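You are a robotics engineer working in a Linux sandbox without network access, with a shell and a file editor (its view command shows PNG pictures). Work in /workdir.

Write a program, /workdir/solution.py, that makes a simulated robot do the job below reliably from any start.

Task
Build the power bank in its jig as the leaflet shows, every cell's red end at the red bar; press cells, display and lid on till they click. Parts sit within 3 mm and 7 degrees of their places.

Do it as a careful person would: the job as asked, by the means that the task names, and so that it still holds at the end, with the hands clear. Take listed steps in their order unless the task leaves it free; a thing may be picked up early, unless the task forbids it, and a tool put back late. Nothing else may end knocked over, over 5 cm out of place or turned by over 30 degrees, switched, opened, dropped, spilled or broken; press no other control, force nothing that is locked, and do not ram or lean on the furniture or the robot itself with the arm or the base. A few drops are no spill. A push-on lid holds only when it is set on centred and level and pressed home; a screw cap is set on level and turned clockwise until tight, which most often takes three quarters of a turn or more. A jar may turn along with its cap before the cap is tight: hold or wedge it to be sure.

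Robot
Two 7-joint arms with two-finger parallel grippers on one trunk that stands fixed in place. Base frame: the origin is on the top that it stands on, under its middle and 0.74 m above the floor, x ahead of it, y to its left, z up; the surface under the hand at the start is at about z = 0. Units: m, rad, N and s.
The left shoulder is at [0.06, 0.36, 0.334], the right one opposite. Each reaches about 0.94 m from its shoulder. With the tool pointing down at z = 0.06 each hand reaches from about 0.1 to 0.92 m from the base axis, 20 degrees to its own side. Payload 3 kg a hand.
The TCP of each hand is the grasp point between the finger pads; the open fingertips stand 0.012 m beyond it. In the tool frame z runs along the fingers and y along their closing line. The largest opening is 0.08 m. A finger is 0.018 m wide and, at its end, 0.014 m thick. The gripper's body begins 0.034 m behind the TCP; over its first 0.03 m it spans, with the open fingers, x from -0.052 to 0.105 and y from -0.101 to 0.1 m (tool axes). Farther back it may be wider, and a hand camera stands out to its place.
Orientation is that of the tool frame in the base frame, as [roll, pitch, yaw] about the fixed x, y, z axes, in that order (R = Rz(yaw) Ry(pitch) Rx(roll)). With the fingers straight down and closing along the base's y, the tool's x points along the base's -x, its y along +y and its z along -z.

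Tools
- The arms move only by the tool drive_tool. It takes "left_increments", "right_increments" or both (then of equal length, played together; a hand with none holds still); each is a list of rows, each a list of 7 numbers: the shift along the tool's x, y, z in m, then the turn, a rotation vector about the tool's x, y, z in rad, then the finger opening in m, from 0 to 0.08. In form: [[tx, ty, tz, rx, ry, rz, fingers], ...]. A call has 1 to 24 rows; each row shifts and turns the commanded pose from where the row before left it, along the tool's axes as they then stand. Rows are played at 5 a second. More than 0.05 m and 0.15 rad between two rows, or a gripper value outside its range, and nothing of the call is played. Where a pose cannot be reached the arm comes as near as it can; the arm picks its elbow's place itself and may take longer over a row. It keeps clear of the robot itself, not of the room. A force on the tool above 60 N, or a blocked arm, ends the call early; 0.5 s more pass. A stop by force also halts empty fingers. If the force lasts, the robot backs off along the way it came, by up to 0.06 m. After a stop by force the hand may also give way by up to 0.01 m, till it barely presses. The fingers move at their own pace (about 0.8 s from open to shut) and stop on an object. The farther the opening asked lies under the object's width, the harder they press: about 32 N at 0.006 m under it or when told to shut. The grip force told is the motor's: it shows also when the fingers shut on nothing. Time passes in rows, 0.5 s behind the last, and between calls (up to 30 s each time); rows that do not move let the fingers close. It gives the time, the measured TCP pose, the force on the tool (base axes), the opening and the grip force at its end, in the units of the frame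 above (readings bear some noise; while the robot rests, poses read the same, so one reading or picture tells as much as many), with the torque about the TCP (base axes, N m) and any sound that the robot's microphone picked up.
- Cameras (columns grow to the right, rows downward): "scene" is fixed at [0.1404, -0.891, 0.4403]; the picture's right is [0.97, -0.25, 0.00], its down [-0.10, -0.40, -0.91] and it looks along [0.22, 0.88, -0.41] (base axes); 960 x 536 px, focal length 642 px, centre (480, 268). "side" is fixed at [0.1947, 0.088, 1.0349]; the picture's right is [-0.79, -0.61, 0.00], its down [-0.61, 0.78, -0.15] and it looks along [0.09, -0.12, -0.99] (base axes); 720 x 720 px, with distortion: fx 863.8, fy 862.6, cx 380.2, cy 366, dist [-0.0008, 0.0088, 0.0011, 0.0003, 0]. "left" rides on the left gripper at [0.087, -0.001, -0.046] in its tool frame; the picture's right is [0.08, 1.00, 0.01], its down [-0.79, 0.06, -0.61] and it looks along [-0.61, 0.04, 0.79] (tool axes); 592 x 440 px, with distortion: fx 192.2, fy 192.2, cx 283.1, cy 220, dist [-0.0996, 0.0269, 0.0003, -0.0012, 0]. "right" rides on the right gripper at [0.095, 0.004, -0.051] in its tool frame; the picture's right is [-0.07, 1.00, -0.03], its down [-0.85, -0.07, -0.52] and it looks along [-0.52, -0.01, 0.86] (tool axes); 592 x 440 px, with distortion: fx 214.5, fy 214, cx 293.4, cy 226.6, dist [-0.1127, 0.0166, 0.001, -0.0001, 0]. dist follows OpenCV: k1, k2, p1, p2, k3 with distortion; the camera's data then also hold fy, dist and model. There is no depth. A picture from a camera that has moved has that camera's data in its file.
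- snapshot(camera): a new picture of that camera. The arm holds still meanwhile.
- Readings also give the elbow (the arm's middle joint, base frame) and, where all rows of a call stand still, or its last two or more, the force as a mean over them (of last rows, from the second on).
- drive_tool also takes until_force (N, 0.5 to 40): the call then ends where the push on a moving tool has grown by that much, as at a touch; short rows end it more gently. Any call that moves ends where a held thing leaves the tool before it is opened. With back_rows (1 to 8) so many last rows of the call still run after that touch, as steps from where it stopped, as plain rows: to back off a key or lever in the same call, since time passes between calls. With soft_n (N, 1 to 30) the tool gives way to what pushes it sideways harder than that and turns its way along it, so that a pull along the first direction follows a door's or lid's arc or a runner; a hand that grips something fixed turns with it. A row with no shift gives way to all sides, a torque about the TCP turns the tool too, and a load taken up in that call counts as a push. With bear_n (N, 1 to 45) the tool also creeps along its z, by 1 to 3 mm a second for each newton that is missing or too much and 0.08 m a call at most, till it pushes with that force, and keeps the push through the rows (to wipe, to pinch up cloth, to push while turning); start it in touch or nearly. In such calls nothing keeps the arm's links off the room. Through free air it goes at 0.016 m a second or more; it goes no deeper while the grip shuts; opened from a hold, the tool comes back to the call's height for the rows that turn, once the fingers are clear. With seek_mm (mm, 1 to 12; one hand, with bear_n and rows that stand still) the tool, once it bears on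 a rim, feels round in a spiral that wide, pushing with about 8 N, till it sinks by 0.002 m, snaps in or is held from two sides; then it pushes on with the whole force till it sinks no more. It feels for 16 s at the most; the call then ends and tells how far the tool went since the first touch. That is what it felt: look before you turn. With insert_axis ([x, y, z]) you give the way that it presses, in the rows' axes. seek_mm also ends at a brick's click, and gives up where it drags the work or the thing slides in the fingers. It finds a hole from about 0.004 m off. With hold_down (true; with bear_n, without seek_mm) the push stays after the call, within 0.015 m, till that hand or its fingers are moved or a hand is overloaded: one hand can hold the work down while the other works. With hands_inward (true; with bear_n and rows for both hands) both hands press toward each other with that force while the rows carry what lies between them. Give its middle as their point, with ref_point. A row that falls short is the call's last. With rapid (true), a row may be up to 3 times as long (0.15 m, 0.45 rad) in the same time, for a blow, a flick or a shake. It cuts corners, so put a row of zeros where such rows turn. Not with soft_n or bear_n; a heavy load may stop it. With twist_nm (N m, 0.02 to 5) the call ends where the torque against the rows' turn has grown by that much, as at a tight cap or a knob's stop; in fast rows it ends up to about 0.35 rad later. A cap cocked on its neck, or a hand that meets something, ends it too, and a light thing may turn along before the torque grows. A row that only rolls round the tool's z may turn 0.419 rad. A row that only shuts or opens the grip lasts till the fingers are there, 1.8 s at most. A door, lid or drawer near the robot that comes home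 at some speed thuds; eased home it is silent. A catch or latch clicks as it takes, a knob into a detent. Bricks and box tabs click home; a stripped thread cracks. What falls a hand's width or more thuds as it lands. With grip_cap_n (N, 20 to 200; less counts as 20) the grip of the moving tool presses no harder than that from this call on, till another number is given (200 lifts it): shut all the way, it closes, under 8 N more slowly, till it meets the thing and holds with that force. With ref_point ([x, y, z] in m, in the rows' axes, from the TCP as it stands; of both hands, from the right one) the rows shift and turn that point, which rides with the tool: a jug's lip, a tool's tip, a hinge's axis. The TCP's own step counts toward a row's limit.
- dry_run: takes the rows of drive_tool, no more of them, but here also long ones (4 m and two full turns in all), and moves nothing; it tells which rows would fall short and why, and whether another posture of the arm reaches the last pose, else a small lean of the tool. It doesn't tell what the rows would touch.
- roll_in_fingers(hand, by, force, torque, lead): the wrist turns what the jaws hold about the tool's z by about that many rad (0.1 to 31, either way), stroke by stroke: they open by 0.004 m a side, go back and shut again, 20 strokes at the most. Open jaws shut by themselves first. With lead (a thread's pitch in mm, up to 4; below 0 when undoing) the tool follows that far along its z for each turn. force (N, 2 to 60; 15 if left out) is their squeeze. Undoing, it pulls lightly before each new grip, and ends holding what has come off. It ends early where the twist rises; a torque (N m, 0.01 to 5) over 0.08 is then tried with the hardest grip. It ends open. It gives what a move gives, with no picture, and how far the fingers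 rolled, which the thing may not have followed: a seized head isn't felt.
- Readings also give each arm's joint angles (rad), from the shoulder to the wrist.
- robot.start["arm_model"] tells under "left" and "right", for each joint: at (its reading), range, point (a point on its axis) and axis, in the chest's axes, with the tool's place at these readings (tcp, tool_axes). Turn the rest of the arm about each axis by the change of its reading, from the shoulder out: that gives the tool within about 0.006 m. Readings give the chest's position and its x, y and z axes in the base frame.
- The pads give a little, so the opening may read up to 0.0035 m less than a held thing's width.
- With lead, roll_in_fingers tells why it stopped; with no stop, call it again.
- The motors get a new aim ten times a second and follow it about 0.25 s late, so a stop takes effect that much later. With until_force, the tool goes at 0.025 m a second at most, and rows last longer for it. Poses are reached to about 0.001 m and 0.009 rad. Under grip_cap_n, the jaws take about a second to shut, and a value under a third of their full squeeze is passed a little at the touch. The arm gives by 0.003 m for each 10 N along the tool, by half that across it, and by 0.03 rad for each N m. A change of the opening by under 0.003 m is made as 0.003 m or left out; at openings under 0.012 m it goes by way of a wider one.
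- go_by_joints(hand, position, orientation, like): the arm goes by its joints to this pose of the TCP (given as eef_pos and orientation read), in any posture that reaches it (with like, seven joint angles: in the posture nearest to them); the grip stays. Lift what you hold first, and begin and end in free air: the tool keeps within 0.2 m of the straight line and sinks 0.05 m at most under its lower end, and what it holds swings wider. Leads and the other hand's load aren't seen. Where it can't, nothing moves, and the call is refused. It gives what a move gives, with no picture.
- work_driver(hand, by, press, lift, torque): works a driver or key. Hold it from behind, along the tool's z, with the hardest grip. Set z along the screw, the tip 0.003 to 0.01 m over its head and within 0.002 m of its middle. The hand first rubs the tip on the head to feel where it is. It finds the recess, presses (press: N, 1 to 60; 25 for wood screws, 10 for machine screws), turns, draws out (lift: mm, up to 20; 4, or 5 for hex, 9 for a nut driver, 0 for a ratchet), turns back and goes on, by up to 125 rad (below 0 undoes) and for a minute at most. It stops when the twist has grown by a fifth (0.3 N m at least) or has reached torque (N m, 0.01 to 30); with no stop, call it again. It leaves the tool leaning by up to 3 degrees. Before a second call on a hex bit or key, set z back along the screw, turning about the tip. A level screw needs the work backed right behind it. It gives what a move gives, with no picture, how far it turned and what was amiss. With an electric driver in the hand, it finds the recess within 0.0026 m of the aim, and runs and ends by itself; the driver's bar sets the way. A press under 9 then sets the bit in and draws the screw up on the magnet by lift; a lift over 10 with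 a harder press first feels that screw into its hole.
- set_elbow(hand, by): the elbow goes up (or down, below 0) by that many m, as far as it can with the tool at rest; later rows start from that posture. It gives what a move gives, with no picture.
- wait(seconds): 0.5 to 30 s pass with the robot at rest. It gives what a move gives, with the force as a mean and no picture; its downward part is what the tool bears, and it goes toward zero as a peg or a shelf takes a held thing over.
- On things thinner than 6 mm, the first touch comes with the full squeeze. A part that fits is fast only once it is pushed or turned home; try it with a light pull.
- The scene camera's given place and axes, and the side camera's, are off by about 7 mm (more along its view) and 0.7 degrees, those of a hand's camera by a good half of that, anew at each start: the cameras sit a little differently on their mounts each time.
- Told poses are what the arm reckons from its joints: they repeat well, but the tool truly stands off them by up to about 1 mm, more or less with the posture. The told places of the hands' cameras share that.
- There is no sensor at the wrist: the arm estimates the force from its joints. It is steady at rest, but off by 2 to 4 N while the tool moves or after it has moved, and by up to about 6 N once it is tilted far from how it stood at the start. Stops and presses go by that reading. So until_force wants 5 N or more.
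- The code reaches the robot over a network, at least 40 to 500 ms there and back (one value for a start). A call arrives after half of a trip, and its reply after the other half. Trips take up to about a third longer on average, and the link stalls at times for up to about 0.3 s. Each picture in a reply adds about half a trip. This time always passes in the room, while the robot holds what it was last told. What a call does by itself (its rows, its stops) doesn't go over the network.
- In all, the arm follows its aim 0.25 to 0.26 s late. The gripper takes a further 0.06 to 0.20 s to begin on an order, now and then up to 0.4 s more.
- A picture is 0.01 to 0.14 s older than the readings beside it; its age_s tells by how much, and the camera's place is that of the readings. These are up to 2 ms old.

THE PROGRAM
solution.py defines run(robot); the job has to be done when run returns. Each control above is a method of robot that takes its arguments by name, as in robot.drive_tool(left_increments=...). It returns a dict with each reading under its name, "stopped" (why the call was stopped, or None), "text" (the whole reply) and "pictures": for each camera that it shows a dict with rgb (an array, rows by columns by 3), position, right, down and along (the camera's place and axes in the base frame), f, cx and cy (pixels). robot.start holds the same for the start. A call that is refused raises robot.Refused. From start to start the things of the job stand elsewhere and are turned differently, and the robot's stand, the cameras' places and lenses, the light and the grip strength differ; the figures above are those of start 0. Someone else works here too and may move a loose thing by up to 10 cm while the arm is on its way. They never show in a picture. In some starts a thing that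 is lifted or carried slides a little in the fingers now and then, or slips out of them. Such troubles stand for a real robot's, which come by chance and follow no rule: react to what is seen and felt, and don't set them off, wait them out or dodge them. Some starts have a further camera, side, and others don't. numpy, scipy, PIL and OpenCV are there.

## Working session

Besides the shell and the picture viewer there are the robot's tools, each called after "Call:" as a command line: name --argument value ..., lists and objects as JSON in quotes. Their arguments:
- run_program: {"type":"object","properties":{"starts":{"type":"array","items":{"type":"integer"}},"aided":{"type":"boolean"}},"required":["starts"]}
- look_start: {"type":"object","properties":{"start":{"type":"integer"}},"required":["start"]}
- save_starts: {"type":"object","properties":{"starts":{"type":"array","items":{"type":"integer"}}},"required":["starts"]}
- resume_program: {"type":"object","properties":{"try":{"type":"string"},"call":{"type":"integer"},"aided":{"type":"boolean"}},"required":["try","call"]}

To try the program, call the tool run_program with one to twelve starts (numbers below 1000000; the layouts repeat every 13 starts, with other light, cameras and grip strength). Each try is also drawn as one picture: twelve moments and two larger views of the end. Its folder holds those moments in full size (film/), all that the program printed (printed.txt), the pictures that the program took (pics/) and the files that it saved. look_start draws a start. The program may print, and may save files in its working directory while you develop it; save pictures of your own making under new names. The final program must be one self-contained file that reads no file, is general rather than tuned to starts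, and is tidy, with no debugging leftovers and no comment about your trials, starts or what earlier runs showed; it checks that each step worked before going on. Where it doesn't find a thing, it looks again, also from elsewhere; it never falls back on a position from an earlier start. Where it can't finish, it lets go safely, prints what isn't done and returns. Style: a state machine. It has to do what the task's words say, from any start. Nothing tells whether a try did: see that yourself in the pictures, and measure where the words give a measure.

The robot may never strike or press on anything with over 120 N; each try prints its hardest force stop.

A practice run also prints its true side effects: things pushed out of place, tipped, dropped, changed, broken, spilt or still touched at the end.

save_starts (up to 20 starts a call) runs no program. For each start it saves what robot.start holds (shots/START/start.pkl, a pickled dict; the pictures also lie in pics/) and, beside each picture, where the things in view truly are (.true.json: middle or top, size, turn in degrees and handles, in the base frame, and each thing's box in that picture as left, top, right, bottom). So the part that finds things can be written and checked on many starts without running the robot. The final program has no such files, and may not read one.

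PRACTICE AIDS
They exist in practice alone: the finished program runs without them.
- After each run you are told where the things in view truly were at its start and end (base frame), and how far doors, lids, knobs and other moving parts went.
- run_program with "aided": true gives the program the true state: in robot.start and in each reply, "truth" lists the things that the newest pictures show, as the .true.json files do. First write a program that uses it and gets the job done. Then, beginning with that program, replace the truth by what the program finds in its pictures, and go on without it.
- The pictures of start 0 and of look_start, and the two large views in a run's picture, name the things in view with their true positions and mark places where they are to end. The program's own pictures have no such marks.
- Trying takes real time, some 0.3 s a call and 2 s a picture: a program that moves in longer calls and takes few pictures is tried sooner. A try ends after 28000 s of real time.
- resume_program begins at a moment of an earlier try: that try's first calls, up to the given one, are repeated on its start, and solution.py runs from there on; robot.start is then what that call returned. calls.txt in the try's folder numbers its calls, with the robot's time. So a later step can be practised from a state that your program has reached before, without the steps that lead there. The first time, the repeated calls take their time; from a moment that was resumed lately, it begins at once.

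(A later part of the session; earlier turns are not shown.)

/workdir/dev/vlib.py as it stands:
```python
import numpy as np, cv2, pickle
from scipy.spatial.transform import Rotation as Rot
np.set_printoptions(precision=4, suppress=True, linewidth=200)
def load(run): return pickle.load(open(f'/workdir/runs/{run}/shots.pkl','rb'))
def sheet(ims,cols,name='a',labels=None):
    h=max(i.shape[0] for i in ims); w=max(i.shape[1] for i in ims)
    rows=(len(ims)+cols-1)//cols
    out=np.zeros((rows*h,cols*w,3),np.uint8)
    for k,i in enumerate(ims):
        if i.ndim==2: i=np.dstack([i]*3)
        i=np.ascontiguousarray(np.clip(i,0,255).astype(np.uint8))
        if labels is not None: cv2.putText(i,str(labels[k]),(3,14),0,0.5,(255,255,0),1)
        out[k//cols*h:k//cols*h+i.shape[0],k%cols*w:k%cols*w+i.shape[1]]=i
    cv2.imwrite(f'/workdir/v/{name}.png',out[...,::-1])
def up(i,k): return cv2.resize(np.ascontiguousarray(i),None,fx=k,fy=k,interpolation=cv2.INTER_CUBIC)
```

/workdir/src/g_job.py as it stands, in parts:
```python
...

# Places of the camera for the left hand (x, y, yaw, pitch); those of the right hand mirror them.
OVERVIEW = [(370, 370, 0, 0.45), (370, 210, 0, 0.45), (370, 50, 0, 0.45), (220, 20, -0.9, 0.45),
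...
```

```bash
cd /workdir && sed -n 341,660p src/g_job.py
```

```text
            if room > 0.5 and self.way(self.arm, raised(self.seated_tool, 20)):
                return True
        self.aside, self.move = None, move
        return False

    def lose(self, why="isn't where it was"):
        """Strikes off the part in hand, so that it is looked for afresh."""
        self.bench.loose = [thing for thing in self.bench.loose if thing is not self.part]
        self.bench.doubted.append(self.part.at(self.part.pose))
        self.lost = self.part
        return Setback(f"the {self.part.kind} {why}")

    # The states

    def start(self):
        for arm in self.arms:
            y, z = arm.aim[1:3, 3]
            arm.drive(raised(arm.aim, max(0, 330 - z)), tool_pose((410, y, 340)), opening=WIDEST)
        return self.survey

    def survey(self):
        bench, views, rigs = self.bench, [], [arm.rig for arm in self.arms]
        for arm in self.arms:
            views += self.overview(arm)
            for yaw, pitch in ORBIT:
                arm.drive(arm.eye_at(310 * X, yaw * arm.side, pitch, 240), rest=1)
                views.append(arm.look())
            balance_colours(arm.rig, views)
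        calibrate_by_landmarks(views, rigs)
        bench.plan = Plan(views, bench.level + 10)
        bench.find_fixtures(bench.plan)
        bench.loose = []
        bench.find_jig(bench.plan)
        if not bench.jig:
            raise Setback("the jig isn't in sight")
        calibrate_by_edges([bench.jig], views, rigs)
        bench.measure()
        bench.find_parts(bench.plan)
        for arm in self.arms[::-1]:
            self.use(arm)
            for quarters, along in CLOSE_UP:
                tool = tool_pose(bench.jig.place((along, 0, 62)), heading(bench.jig.pose[:3, 1]) - arm.side * quarters * np.pi / 2)
                views.append(self.look_from(carry(tool, arm.rig.camera[:3, 3]), arm.coordinates(tool)[6], 0))
        calibrate_by_edges([thing for thing in bench.parts if thing.kind in ("jig", "shell", "lid", "board")], views, rigs)
        bench.measure()
        for thing in bench.parts:
            thing.pose = levelled(thing)
        return self.next_step

    def next_step(self):
        bench, self.aside, self.felt_home = self.bench, None, False
        self.effort += 1
        if not self.steps or self.effort > PATIENCE:
            return self.give_up if self.steps else self.finish
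        wanted = [thing for thing in bench.loose if thing.kind == self.step.kind]
        if self.lost or not wanted:
            return self.search if self.lost else self.search_widely
        for self.part in filter(self.in_seat, wanted):
            if self.presses < 2:
                return self.check
        for self.part in bench.in_the_way(wanted[0].at(self.seat)):
            if self.part not in wanted:
                return self.make_room
            wanted = [self.part]
        for self.part in sorted(wanted, key=lambda thing: next((move.cost for move in self.moves(thing)), 99)):
            if self.choose_move(self.moves(self.part)):
                return self.approach
        return self.make_room

    def make_room(self):
        """Lays a part that is in the way or hard to grip on a free place; else a thing that crowds it; else drags it out."""
        bench, wanted, seat = self.bench, self.part, self.seat

        def suits(thing):
            tools = [(move.arm, thing.pose @ inverse(self.part.pose) @ move.pick) for move in picks]
            reached = any(arm.strain(tool) < 0.7 and bench.clearance(carry(tool, HAND_SKIN)) > 1 for arm, tool in tools)
            onward = rescues(bench, self.arms, thing, seat) if thing.fallen else moves(bench, self.arms, thing, seat, LEANS[:3])
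            return reached and (thing.kind != self.step.kind or thing.leans or any(onward))

        gaps = {thing: thing.distances(wanted.corners()).min() for thing in bench.loose if thing is wanted or not topples(thing)}
        for self.part in sorted(gaps, key=lambda thing: (topples(thing), thing is not wanted, gaps[thing])):
            picks = gaps[self.part] < 35 and list(itertools.islice(moves(bench, self.arms, self.part, None, ROUGH_LEANS), 10))
            for self.aside in itertools.islice(bench.free_places(self.part, suits), 6 if picks else 0):
                if self.choose_move(self.moves(self.part)):
                    return self.approach
        self.part, self.aside = wanted, None
        if not topples(wanted) and self.choose_move(drags(bench, self.arms, wanted)):
            return self.approach
        self.tried, self.missed, self.presses = [], [], 0
        raise self.lose("lies where no hand gets at it")

    def search(self):
        """Looks for a lost part round the place where it was last seen."""
        bench, lost, self.lost = self.bench, self.lost, None
        views = self.look_over(np.r_[lost.middle[:2], bench.level], 75, 200, 0.4)
        bench.forget_moved(views)
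        self.trace(lost, views, 190)
        bench.find_parts(Plan(views, bench.level + 10))
        return self.search_widely if bench.missing(self.step.kind) else self.next_step

    def search_widely(self):
        """Looks for a missing part all over the bench. One that hasn't been seen at all may lie under the lid."""
        bench, kind = self.bench, self.step.kind
        bench.plan = Plan([view for arm in self.arms for view in self.overview(arm)], bench.level + 10)
        bench.loose = [thing for thing in bench.loose if agreement(thing, bench.plan.views, bench.parts)[0] > 0.25]
        bench.find_parts(bench.plan)
        lid = next((thing for thing in bench.loose if thing.kind == "lid" and not self.looked_under), None)
        seen = self.part is not None and self.part.kind == kind
        if seen or not lid:
            self.trace(self.part if seen else Thing(kind, raised(self.seat, 50), bench.scale), bench.plan.views, np.inf)
        if any(thing.kind == kind for thing in bench.loose):
            return self.next_step
        if lid:
            self.part = lid
            return self.make_room
        bench.doubted, bench.earlier, self.looked_under = [], [], False
        raise Setback(f"no {kind} is in sight")

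    def approach(self):
        arm, part, planned = self.arm, self.part, self.part.pose

        def confirmed_pick(span):
            expected = part.at(part.pose)
            if not self.sight(part, views, span):
                self.bench.doubted += [expected] * 2
                raise self.lose()
            return nearest_same(part.kind, part.pose, planned) @ inverse(planned) @ self.move.pick

        views = self.look_round(part.middle, arm.coordinates(self.move.pick)[6])
        back = bite(part, self.move.grip) + HOVER
        self.go(backed(confirmed_pick(4), back), opening=opening_for(self.move.grip, part.scale), rest=2)
        if not self.width:
            return self.drag
        views.append(arm.look())
        self.move = self.move._replace(pick=confirmed_pick(1))
        self.mind_ends(views)
        arm.home_in(backed(self.move.pick, back - 3), [TIP * Z], 0.8)
        return self.grasp

    def drag(self):
        arm, move = self.arm, self.move
        arm.feel(raised(arm.aim, -10), stride=1.5, until_force=TOUCH)
        pressed = raised(arm.aim, -2)
        arm.feel(pressed, pose(difference(move.place, pressed)[:3] * (1, 1, 0)) @ pressed, stride=3, until_force=4 * TOUCH)
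        arm.drive(raised(arm.aim, 20), stride=5)
        self.lose()
        return self.next_step

    def grasp(self):
        arm, part, move = self.arm, self.part, self.move
        depth = bite(part, move.grip)
        self.missed.append(move.pick)
        arm.feel(backed(move.pick, min(0, depth - 2)), stride=min(3, depth + 0.5), until_force=TOUCH + 2)
        if np.linalg.norm(difference(arm.pose, move.pick)[:3]) > 2:
            raise self.lose("has something beside it that the fingers met")
        arm.drive(opening=0, rest=2)
        tool = arm.look().tool
        self.hold = squared(nearest_same(part.kind, inverse(tool) @ part.pose, move.hold), move.grip, part.scale)
        if not self.holding():
            raise Setback(f"the fingers didn't close on the {part.kind}")
        self.missed.pop()
        self.pecks = self.presses = self.mishaps = 0
        arm.drive(raised(arm.aim, 16), stride=4)
        return self.bring

    def bring(self):
        if self.part.fallen and self.aside is None:
            return self.hand_over
        self.go(raised(self.seated_tool, self.step.entry + 15 if self.aside is None else 20), rest=1)
        self.measure_hold()
        return self.insert if self.aside is None else self.lay_aside

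    def hand_over(self):
        """A part that had fallen over is held out to the other hand, which takes it by its top."""
        giver, part = self.arm, self.part
        taker = leaver = self.arms[giver is self.arms[0]]
        self.go(self.move.place, rest=2)
        self.measure_hold()
        try:
            for move in takeovers(self.bench, taker, part, self.seat, self.move._replace(place=giver.pose)):
                if (stops := self.way(taker, backed(move.pick, STAND_OFF))) and taker.reaches(*stops, move.pick):
                    self.hold = self.take_over(move, hand_at(giver.pose, giver.gap))
                    self.arm, self.move, part.shape, leaver = taker, move, SHAPES[part.kind], giver
                    return self.bring
            raise Setback(f"the other hand doesn't get at the {part.kind}")
        finally:
            leaver.feel(opening=leaver.gap + 3 * LET_GO, rest=2)
            leaver.feel(backed(leaver.aim, 10), backed(leaver.aim, STAND_OFF), stride=15)
            self.park(leaver)

    def lay_aside(self):
        """Sets the part down. The fingers open wider round a tiny one, which may cling to a pad."""
        self.arm.drive(raised(self.seated_tool, 6), stride=5)
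        self.arm.feel(raised(self.seated_tool, -3), stride=1, until_force=TOUCH)
        self.let_go(LET_GO if self.part.radius > 20 else 4 * LET_GO)
        if self.part.fallen or topples(self.part):
            self.lose()
        elif self.part.kind == "lid" and self.bench.missing(self.step.kind):
            self.lost, self.looked_under = Thing(self.step.kind, self.move.pick @ self.move.hold, self.bench.scale), True
        return self.next_step

    def insert(self):
        """Lowers the part till it touches. If that is too soon, it is lifted and tried a little to one side."""
        arm, part, step = self.arm, self.part, self.step
        tool = pose(self.seat[:3, :2] @ PECKS[self.pecks % len(PECKS)]) @ raised(self.seated_tool, self.move.drop)
        depth = max(step.entry * part.scale - self.move.drop, 0) + 1.5
        over = raised(tool, depth)
        arm.home_in(over, part.at(self.hold).corners(), 0.4)
        for force in (TOUCH, 2 * TOUCH):
            arm.feel(raised(arm.aim, tool[2, 3] - force / TOUCH - arm.aim[2, 3]), stride=1.5, rest=1, until_force=force)
            left = arm.pose[2, 3] - tool[2, 3]
            if left < step.slack or left < 0.55 * depth and (self.pecks > 8 or self.clicked):
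                self.let_go()
                part.pose, self.felt_home = nearest_same(part.kind, self.seat, part.pose), left < 2.5
                return self.press if part.kind in PRESSES else self.check
            if left > 0.55 * depth:
                break
        arm.drive(raised(arm.aim, over[2, 3] - arm.aim[2, 3]), stride=3)
        self.pecks += 1
        if self.pecks % 5 == 0:
            raise Setback(f"the {part.kind} doesn't go in")
        return self.bring

    def press(self):
        """Presses the part till it clicks, if it rests no higher than one that is set on well."""
        arm, part = self.arm, self.part
        self.presses += 1
        for at, gap in PRESSES[part.kind]:
            tool = min((tool_pose(carry(self.seat, part.scale * np.array(at)) + TIP * Z, heading(way * self.seat[:3, 0]))
                        for way in (1, -1)), key=lambda tool: abs(arm.coordinates(tool)[6] - self.yaw) + 9 * (arm.strain(tool) > 1))
            arm.drive(opening=gap, rest=1)
            self.go(raised(tool, 14))
            touched = arm.feel(raised(tool, -5), stride=2, until_force=TOUCH)
            if touched and self.in_seat(part.at(raised(self.seat, arm.pose[2, 3] - tool[2, 3] - 1))):
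                self.bear_down()
            left = arm.pose[2, 3] - tool[2, 3]
            arm.drive(raised(tool, max(left, 9)), raised(tool, 25), stride=7)
            self.felt_home = -2.5 < left < 2.8 and (self.clicked or self.presses > 1 and left < 0.5)
            if self.felt_home and left < 1.3:
                break
        return self.check

    def check(self):
        """Sees whether the part sits in its place. One that was felt to go home needs less proof."""
        part, bench = self.part, self.bench
        self.use(self.arm)
        views = self.look_round((self.seat[:3, 3] + bench.jig.middle) / 2, self.yaw)
        self.refit_assembly(views)
        part.pose = seat = nearest_same(part.kind, self.seat, part.pose)
        fit(part, views, stiffness((0.5, 0.5, 0.3), (0.01, 0.01, 0.01)), others=bench.parts, reaches=(2, 1.5, 1.5))
        share, sunk = agreement(part, views, bench.parts)[0], part.kind in ("cell", "port plate")
        if not self.felt_home or share < (0.15 if sunk else SURE):
            seen = self.sight(nearby := part.at(raised(seat, 3)), views, 6)
            if share < 0.55 or agreement(nearby, views, bench.parts)[0] > share + 0.1:
                part.pose = nearby.pose
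                if not seen:
                    raise self.lose()
        if not self.in_seat(part):
            raise self.lose("sits askew")
        if self.effort > 1:
            self.mind_ends(views)
        if part.kind in PRESSES and not self.felt_home:
            return self.press if self.presses < 2 else self.next_step
        has_play = part.kind in ("shell", "board")
        part.pose = pose((*part.pose[:2, 3], seat[2, 3]), heading(part.pose[:3, 0]) * Z) if has_play else seat
        bench.loose.remove(part)
        bench.built.append(part)
        bench.earlier = views
        self.steps.pop(0)
        self.effort, self.presses, self.tried, self.missed = 0, 0, [], []
        for arm in self.arms:
            arm.clicked = False
        return self.next_step

    def recover(self):
        """Gets clear after a setback and finds the state to go on from."""
        arm = self.arm
        if self.hold is not None and not self.holding():
            self.let_go()
            if self.aside is None and self.off_seat(self.part)[0] < 8:
                return self.check
            self.lose()
        arm.feel(raised(arm.aim, 20), stride=5)
        if not self.way(arm, arm.tool_at(PLAIN_POSTURE)):
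            self.unwind(arm)
        self.use(arm)
        if self.hold is None:
            return self.next_step if self.bench.loose or self.bench.built else self.survey
        if self.aside is None and self.pecks:
            self.refit_assembly(self.look_round(self.bench.jig.middle, self.yaw))
        self.mishaps += 1
        if self.mishaps % 3 == 0 and not topples(self.part):
            self.choose_aside()
        return self.bring

    def give_up(self):
        print("Not done:", ", ".join(step.kind for step in self.steps))
        if self.holding():
            if self.choose_aside():
                self.go(raised(self.seated_tool, 20))
            self.arm.feel(raised(self.arm.aim, self.bench.level + TIP - self.arm.aim[2, 3]), stride=1.5, until_force=TOUCH)
            self.let_go()
        return self.finish

    def finish(self):
        self.park(self.arm)


def run(robot):
    Job(robot).run()
```

```bash
cd /workdir && ls runs | tail -5; cat runs/*/*/printed.txt 2>/dev/null | grep -ho "was stopped: .*" | sed 's/[0-9.]\+/N/g' | sort | uniq -c | sort -rn | head -20; cat dev/ed.py; cat dev/t99.py
```

```text
038_start152
038_start153
038_start154
038_start155
038_start156
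import re
def sub(f,a,b):
    f='/workdir/'+f; s=open(f).read(); assert s.count(a)==1,(f,a,s.count(a)); open(f,'w').write(s.replace(a,b))
def between(f,a,b,new):
    """replace from marker a up to (not including) marker b"""
    f='/workdir/'+f; s=open(f).read(); assert s.count(a)==1,(f,a,s.count(a)); i=s.index(a); j=s.index(b,i+1) if b else len(s); open(f,'w').write(s[:i]+new+s[j:])
A,B,C,D,E,F,G='src/a_head.py src/b_shapes.py src/c_vision.py src/d_find.py src/e_arm.py src/f_bench.py src/g_job.py'.split(); H='dev/hook.py'
exec(open('lab.py').read())
for k in LAY:
    b,arms=offline_bench(k)
    part=next(t for t in b.loose if t.kind=='shell')
    for m in itertools.islice(moves(b,arms,part,b.jig.pose),3 if k==9 else 1):
        print(k,m.arm.name,m.grip.at,round(m.cost,2),m.arm.coordinates(m.pick),b.clearance(carry(m.pick,HAND_SKIN),part))
```

```bash
cd /workdir && cat runs/*/printed.txt 2>/dev/null | grep -ho "was stopped: .*" | sed 's/[0-9.]\+/N/g' | cut -c1-220 | sort | uniq -c | sort -rn | head -20; cat runs/038_start151/printed.txt | cut -c1-250 | head -30; grep -h -i "until_force" runs/038_start152/calls.txt | head -3 | cut -c1-400
```

```text
      7 was stopped: stopped in row N (left hand): the force on the tool passed its limit at N N (the readings are from after the stop); the commanded pose is now the measured one
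      3 was stopped: stopped in row N (left hand): the held thing left the tool; the commanded pose is now the measured one
      3 was stopped: out of reach
Setback: the cell isn't where it was
Setback: the cell isn't where it was
Setback: the left arm was stopped: stopped in row 5 (left hand): the force on the tool passed its limit at 60 N (the readings are from after the stop); the commanded pose is now the measured one
Setback: the left arm was stopped: out of reach
Setback: the left arm was stopped: stopped in row 5 (left hand): the force on the tool passed its limit at 67 N (the readings are from after the stop); the commanded pose is now the measured one
Setback: the left arm was stopped: out of reach
Setback: the left arm was stopped: stopped in row 6 (left hand): the force on the tool passed its limit at 140 N (the readings are from after the stop); the commanded pose is now the measured one
Setback: the left arm was stopped: out of reach
Setback: the left arm was stopped: stopped in row 6 (left hand): the force on the tool passed its limit at 146 N (the readings are from after the stop); the commanded pose is now the measured one
Setback: the left arm was stopped: stopped in row 2 (left hand): the force on the tool passed its limit at 166 N (the readings are from after the stop); the commanded pose is now the measured one
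Setback: the left arm was stopped: stopped in row 2 (left hand): the force on the tool passed its limit at 265 N (the readings are from after the stop); the commanded pose is now the measured one
Setback: the display has something beside it that the fingers met
Setback: the left arm was stopped: stopped in row 24 (left hand): the force on the tool passed its limit at 69 N (the readings are from after the stop); the commanded pose is now the measured one
Setback: no display is in sight
Setback: no display is in sight
Setback: the display lies where no hand gets at it
Setback: the display lies where no hand gets at it
Setback: the display lies where no hand gets at it
Setback: the display lies where no hand gets at it
Setback: the display lies where no hand gets at it
Not done: display, reflector, button, lid
```

```bash
cd /workdir; sed -n 1,80p dev/lab.py
```

```text
import glob, pickle, sys, time, os
from vlib import sheet, up, load
for _f in sorted(glob.glob('/workdir/src/*.py')): exec(compile(open(_f).read(),_f,'exec'))
np.set_printoptions(precision=2, suppress=True, linewidth=200)
def mkviews(S,model):
    rigs={h:Rig(model[h],pose((0,0,334))) for h in ('left','right')}
    V=[]
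    for s in S:
        v=View(s,rigs[s['hand']],s['q'],1000*s['gap']); v.rig.camera=inverse(pose(1000*np.array(s['p']),Rotation.from_euler('xyz',s['rpy']).as_rotvec()))@v.told; v.correct(); v.tag=s['tag']; v.truth=s.get('truth'); V.append(v)
    return V,rigs
def overlay(t,v,others=(),n=400,reach=2,pad=8):
    e=Edges(t,v,reach,others)
    if not e.count: return np.zeros((n,n,3),np.uint8)
    uv=v.project(t.place(e.point))[0]; c=(uv.min(0)+uv.max(0))/2; r=np.ptp(uv,axis=0).max()/2+pad; k=n/(2*r)
    im=cv2.warpAffine(v.raw,np.array([[k,0,n/2-k*c[0]],[0,k,n/2-k*c[1]]]),(n,n),flags=cv2.INTER_CUBIC)
    im=np.clip(im*(230/max(np.percentile(im,99.5),1)),0,255).astype(np.uint8)
    for p,ok in zip(uv,e.agree()): cv2.circle(im,tuple(np.round(16*((p-c)*k+n/2)).astype(int)),20,(0,255,255) if ok else (255,0,255),-1,cv2.LINE_AA,4)
    return im
def show(T): return np.r_[T[:3,3],Rotation.from_matrix(T[:3,:3]).as_euler('xyz',degrees=True)]
def flat(x,y,z,yaw): return pose((x,y,z),(0,0,np.radians(yaw)))
KIND={'power bank shell':'shell','red contact bar':'red bar','black contact bar':'black bar','power bank board':'board','port plate':'port plate','cell strap':'strap','lamp reflector':'reflector','power button':'button','round cell':'cell','charge display':'display','power bank lid':'lid'}
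def truth_things(truth):
    sc=[t for t in truth if t['name'] in('power bank shell','power bank lid')][0]['size'][0]*1000/186.8; out=[]
    for t in truth:
        if t['name'] in KIND:
            th=Thing(KIND[t['name']],flat(*(1000*np.array(t['centre'])),t['yaw']),sc); th.pose[:3,3]-=th.middle-th.pose[:3,3]; th.tilt=t['tilt']; out.append(th)
    return out
def surveyed(run):
    S=load(run); V,rigs=mkviews(S,S[0]['arm_model'])
    for r in rigs.values(): balance_colours(r,V)
    f=f'/workdir/runs/{run}/cal.pkl'
    if not os.path.exists(f):
        P=calibrate_by_landmarks(V,list(rigs.values())); pickle.dump((P,[r.error for r in rigs.values()]),open(f,'wb'))
    P,E=pickle.load(open(f,'rb'))
    for r,e in zip(rigs.values(),E): r.error=e
    for v in V: v.correct()
    return V,rigs,P,truth_things(max((v.truth for v in V),key=lambda tr:sum(t['name'] in KIND for t in tr)))
LAY=[0,1,2,3,5,6,7,8,9,10,11,12]
def runviews(run):
    """views of a dev run, keyed by call number; rigs hold the last calibration"""
    d=glob.glob(f'/workdir/runs/{run}*')[0]; R=pickle.load(open(d+'/rigs.pkl','rb')); rigs={h:Rig(*R[h]) for h in R}; S=[]
    with open(d+'/views.pkl','rb') as f:
        while True:
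            try: S.append(pickle.load(f))
            except Exception: break
    for s in S: r=rigs[s['hand']]; r.error,r.camera,r.balance=s['rig']
    class L(dict):
        def __missing__(self,n):
            s=self.S[n]; p=dict(s['pic']); p['rgb']=cv2.imdecode(p['png'],1); v=self[n]=View(p,rigs[s['hand']],s['q'],s['gap']); v.s=s; v.n=n; v.raw=p['rgb']
            v.things=[Thing(*t) for t in s['things']]; v.part=s['part'] and next((t for t in v.things if t.kind==s['part'][0] and np.allclose(t.pose,s['part'][1])),Thing(*s['part']))
            return v
    V=L(); V.S={s['n']:s for s in S}
    for r in rigs.values():
        b=r.balance; own=[V[s['n']] for s in [s for s in S if rigs[s['hand']] is r][:15]]
        if own: balance_colours(r,own)
    return V,rigs
class FakeRobot:
    def __init__(s,k): s.start=pickle.load(open(f'/workdir/shots/{k}/start.pkl','rb'))
def offline_bench(k):
    arms=[Arm(FakeRobot(k),n) for n in('right','left')]; b=Bench(arms); f=f'/workdir/runs/005_start{k}/bench.pkl'
    if not os.path.exists(f):
        V,rigs,P,T=surveyed(f'005_start{k}'); plan=Plan(V,6); b.find_fixtures(plan); b.find_jig(plan); calibrate_by_edges([b.jig],V,list(rigs.values())); b.measure(); b.find_parts(plan)
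        t=lambda t:(t.kind,t.pose,t.scale); pickle.dump((t(b.jig),[t(x) for x in b.fixtures],[t(x) for x in b.loose]),open(f,'wb'))
    j,F,L=pickle.load(open(f,'rb')); b.jig=Thing(*j); b.measure(); b.fixtures=[Thing(*x) for x in F]; b.loose=[Thing(*x) for x in L]
    for x in b.loose: x.pose=levelled(x)
    return b,arms
def crop(v,p,mm,n=420,pts=()):
    p=np.array(p,float); c=v.project(p)[0]; r=v.focus[0]*mm/np.linalg.norm(v.eye-p); kk=n/(2*r)
    im=cv2.warpAffine(v.raw,np.array([[kk,0,n/2-kk*c[0]],[0,kk,n/2-kk*c[1]]]),(n,n),flags=cv2.INTER_CUBIC)
    im=np.clip(im*(240/max(1,np.percentile(im,99))),0,255).astype(np.uint8)
    for q in pts: cv2.circle(im,tuple(np.round((v.project(q)[0]-c)*kk+n/2).astype(int)),1,(255,0,0),-1)
    return im
def moved(run,a=0,b=1e9,least=3):
    V,_=runviews(run); last={}
    for n,s in V.S.items():
        for x in s['truth'] or []:
            c=np.array(x['centre'])*1000; L=last.setdefault(x['name'],[])
            if not any(np.linalg.norm(c-o)<least for o in (L if 'cell' in x['name'] and 'strap' not in x['name'] or 'mat' in x['name'] else L[-1:])):
                L.append(c)
                if a<=n<=b and (x['name'] in KIND or 'mat' in x['name'] or 'jig' in x['name']): print(n,s['state'],x['name'],c.astype(int),x['tilt'],x['yaw'])
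```

```bash
cd /workdir && grep -rh --include=*.txt "on the row's line" runs | sed 's/[0-9.]\+/N/g' | cut -c1-400 | sort | uniq -c | sort -rn | head -5; grep -rh --include=*.txt -o "stopped in row.\{0,120\}" runs | sed 's/[0-9.]\+/N/g; s/left hand/H/; s/right hand/H/' | cut -c1-90 | sort | uniq -c | sort -rn | head; cat dev/hook.py | head -70
```

```text
      6     [N] stopped in row N (right hand): the force on the tool changed by as much as was asked; the commanded pose now lies on the row's line, as far along as the tool got
      5     [N] stopped in row N (left hand): the force on the tool changed by as much as was asked; the commanded pose now lies on the row's line, as far along as the tool got
     93 stopped in row N (H): the held thing left the tool; the commanded pose is now the measured
     76 stopped in row N (H): the force on the tool passed its limit at N N (the readings are from
     14 stopped in row N (H): it sank and bears again, or is held from two sides; the commanded po
     11 stopped in row N (H): the force on the tool changed by as much as was asked; the commanded
     10 stopped in row N (H): the arm was blocked (arm near the robot's body); the commanded pose 
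      4 stopped in row N (H): the arm was blocked (hand on something outside); the commanded pose 


# ======================================================================= DEV ONLY
import time, pickle, os, copy, traceback, faulthandler, resource
np.set_printoptions(precision=2, suppress=True, linewidth=220)
_LOG=None; _T0=time.time()
_print=print
def log(*a): _print(*a,file=_LOG,flush=True)
def print(*a):
    if not a[0].startswith('Setback'): _print(' '.join(a)[:40])
def show(T): return np.r_[T[:3,3],Rotation.from_matrix(T[:3,:3]).as_euler('xyz',degrees=True)]
def dshow(a,b):
    d=difference(inverse(b)@a,np.eye(4)); return np.r_[d[:3],np.degrees(d[3:])]
DROPS={}; _RNG=None
def _sabotage(k):
    j=_JOB
    if _STATE!='bring' or j.aside is not None or j.pecks or j.hold is None or not DROPS.get(j.part.kind) or len(next(v for x,v in k.items() if x.endswith('increments')))<5: return False
    DROPS[j.part.kind]-=1; return True
def SETUP(job): pass
class Proxy:
    def __init__(s,r): s.r=r; s.start=r.start; s.Refused=r.Refused; s.n=0; s.truth=None; s.t={}
    def __getattr__(s,name):
        def call(**k):
            if name=='drive_tool' and _sabotage(k):
                key=next(x for x in k if x.endswith('increments')); rows=k[key]; i=_RNG.integers(1,len(rows)); rows=[list(x) for x in rows[:i+3]]
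                for x in rows[i:]: x[6]=min(.08,_JOB.width/1000+.012)
                s.r.drive_tool(**{key:rows}); r=dict(s.r.drive_tool(**{key:[[0]*7]*3})); s.n+=2; r['stopped']='SABOTAGE: the held thing left the tool'
                log(f'    [{s.n}] sabotage left the tool at',np.round(1000*np.array(r[key.replace('increments','eef_pos')]))); return r
            t=time.time(); s.n+=1; r=getattr(s.r,name)(**k); s.t[name]=s.t.get(name,0)+time.time()-t
            if r.get('truth'): s.truth=r['truth']
            if name=='drive_tool':
                extra=[l for l in r['text'].split('\n') if not l.startswith(('left_','right_','chest','clock','left joints','right joints'))]
                extra=[l for l in extra if 'as much as was asked' not in l and not l.startswith('stops so far')]
                if extra: log(f'    [{s.n}]',' / '.join(extra)[:400])
            if name=='go_by_joints' and s.t.get('gj')!=s.n-1: log(f'    [{s.n}] unwind from',np.array(k['like']))
            if name=='go_by_joints': s.t['gj']=s.n
            if name=='dry_run':
                bad=[f'{k}: {v}' for k,v in r.items() if 'fall short' in k]
                if bad and s.t.setdefault('bad',0)<60: s.t['bad']+=1; log(f'    [{s.n}] dry',bad[0][:200])
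            return r
        return call
def _wrap(cls,name,after):
    f=getattr(cls,name)
    def g(self,*a,**k): return after(f,self,*a,**k)
    g.__name__=name; setattr(cls,name,g)
def _thing(t): return (t.kind,t.pose.copy(),t.scale)
def _unthing(kind,at,scale): return Thing(kind,at,scale,None if at[2,2]>.85 else FALLEN_SHAPES.get(kind))
def _stray(f,b,last,views,within):
    t0=time.process_time(); t=f(b,last,views,within); tr=_JOB.robot.truth or []
    c=[(np.round(1000*np.array(x['centre'])),x['tilt']) for x in tr if KIND.get(x['name'])==last.kind and all(u.kind!=last.kind or np.linalg.norm(u.middle-1000*np.array(x['centre']))>8 for u in b.parts)]
    log(f'    stray {last.kind} [{views[0].n}] within {within}:',t and t.middle,t and f'tilt {np.degrees(np.arccos(t.pose[2,2].clip(-1,1))):.0f} share {agreement(t,nearest_views(views,t.middle),b.parts)[0]:.2f}','TRUE',*[f'{a} {b}' for a,b in c],f'{time.process_time()-t0:.0f}s'); return t
def _take(f,j,move,hand):
    log('    take',move.arm.name,f'grip {move.grip.width:.0f} at {move.grip.at[0]:.0f} cost {move.cost:.1f}',move.arm.coordinates(move.pick)); h=f(j,move,hand); log('    taken',dshow(h,move.hold),f'gap {move.arm.gap:.1f}',move.arm.force); return h
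def _look(f,arm):
    r=arm.robot.snapshot(camera=arm.name); p=r['pictures'][arm.name]; v=arm.view(p); v.n=arm.robot.n; j=_JOB; _LAST[:]=_LAST[-3:]+[v]
    q={k:x for k,x in p.items() if k!='rgb'}; q['png']=cv2.imencode('.png',p['rgb'])[1]
    pickle.dump(dict(pic=q,hand=arm.name,q=arm.joints,gap=arm.gap,n=v.n,state=_STATE,kind=j.part.kind if j.part else None,step=len(STEPS)-len(j.steps),hold=j.hold,truth=r.get('truth'),
        rig=(arm.rig.error,arm.rig.camera,arm.rig.balance),things=[_thing(t) for t in j.bench.parts],part=j.part and _thing(j.part)),_VIEWS); _VIEWS.flush()
    if j.hold is not None and r.get('truth'):
        t=j.part.at(v.tool@j.hold); c=[x for x in r['truth'] if KIND.get(x['name'])==t.kind]
        if c:
            x=min(c,key=lambda x:np.linalg.norm(1000*np.array(x['centre'])-t.middle)); d=1000*np.array(x['centre'])-t.middle
            if np.abs(d).max()>1.6 or (x['tilt']>1 and t.kind!='cell'): log(f'    [{v.n}] TRUTH off',d@v.tool[:3,:3],'tilt',x['tilt'])
    return v
KIND={'power bank shell':'shell','red contact bar':'red bar','black contact bar':'black bar','power bank board':'board','port plate':'port plate','cell strap':'strap','lamp reflector':'reflector','power button':'button','round cell':'cell','charge display':'display','power bank lid':'lid'}
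_wrap(Arm,'look',_look); _wrap(Bench,'find_stray',_stray); _wrap(Job,'take_over',_take)
def _feel(f,arm,*stops,**k):
    r=f(arm,*stops,**k)
    if 'until_force' in k or 'bear_n' in k or (_STATE=='press' and k.get('stride',9)<2):
        log(f'    [{arm.robot.n}] {"seek" if "bear_n" in k else "feel"}',difference(arm.pose,raised(_JOB.seated_tool,_JOB.move.drop) if _STATE=='insert' else stops[-1])[:3],f'z {arm.pose[2,3]:.2f} F',arm.force,f'gap {arm.gap:.2f}')
```

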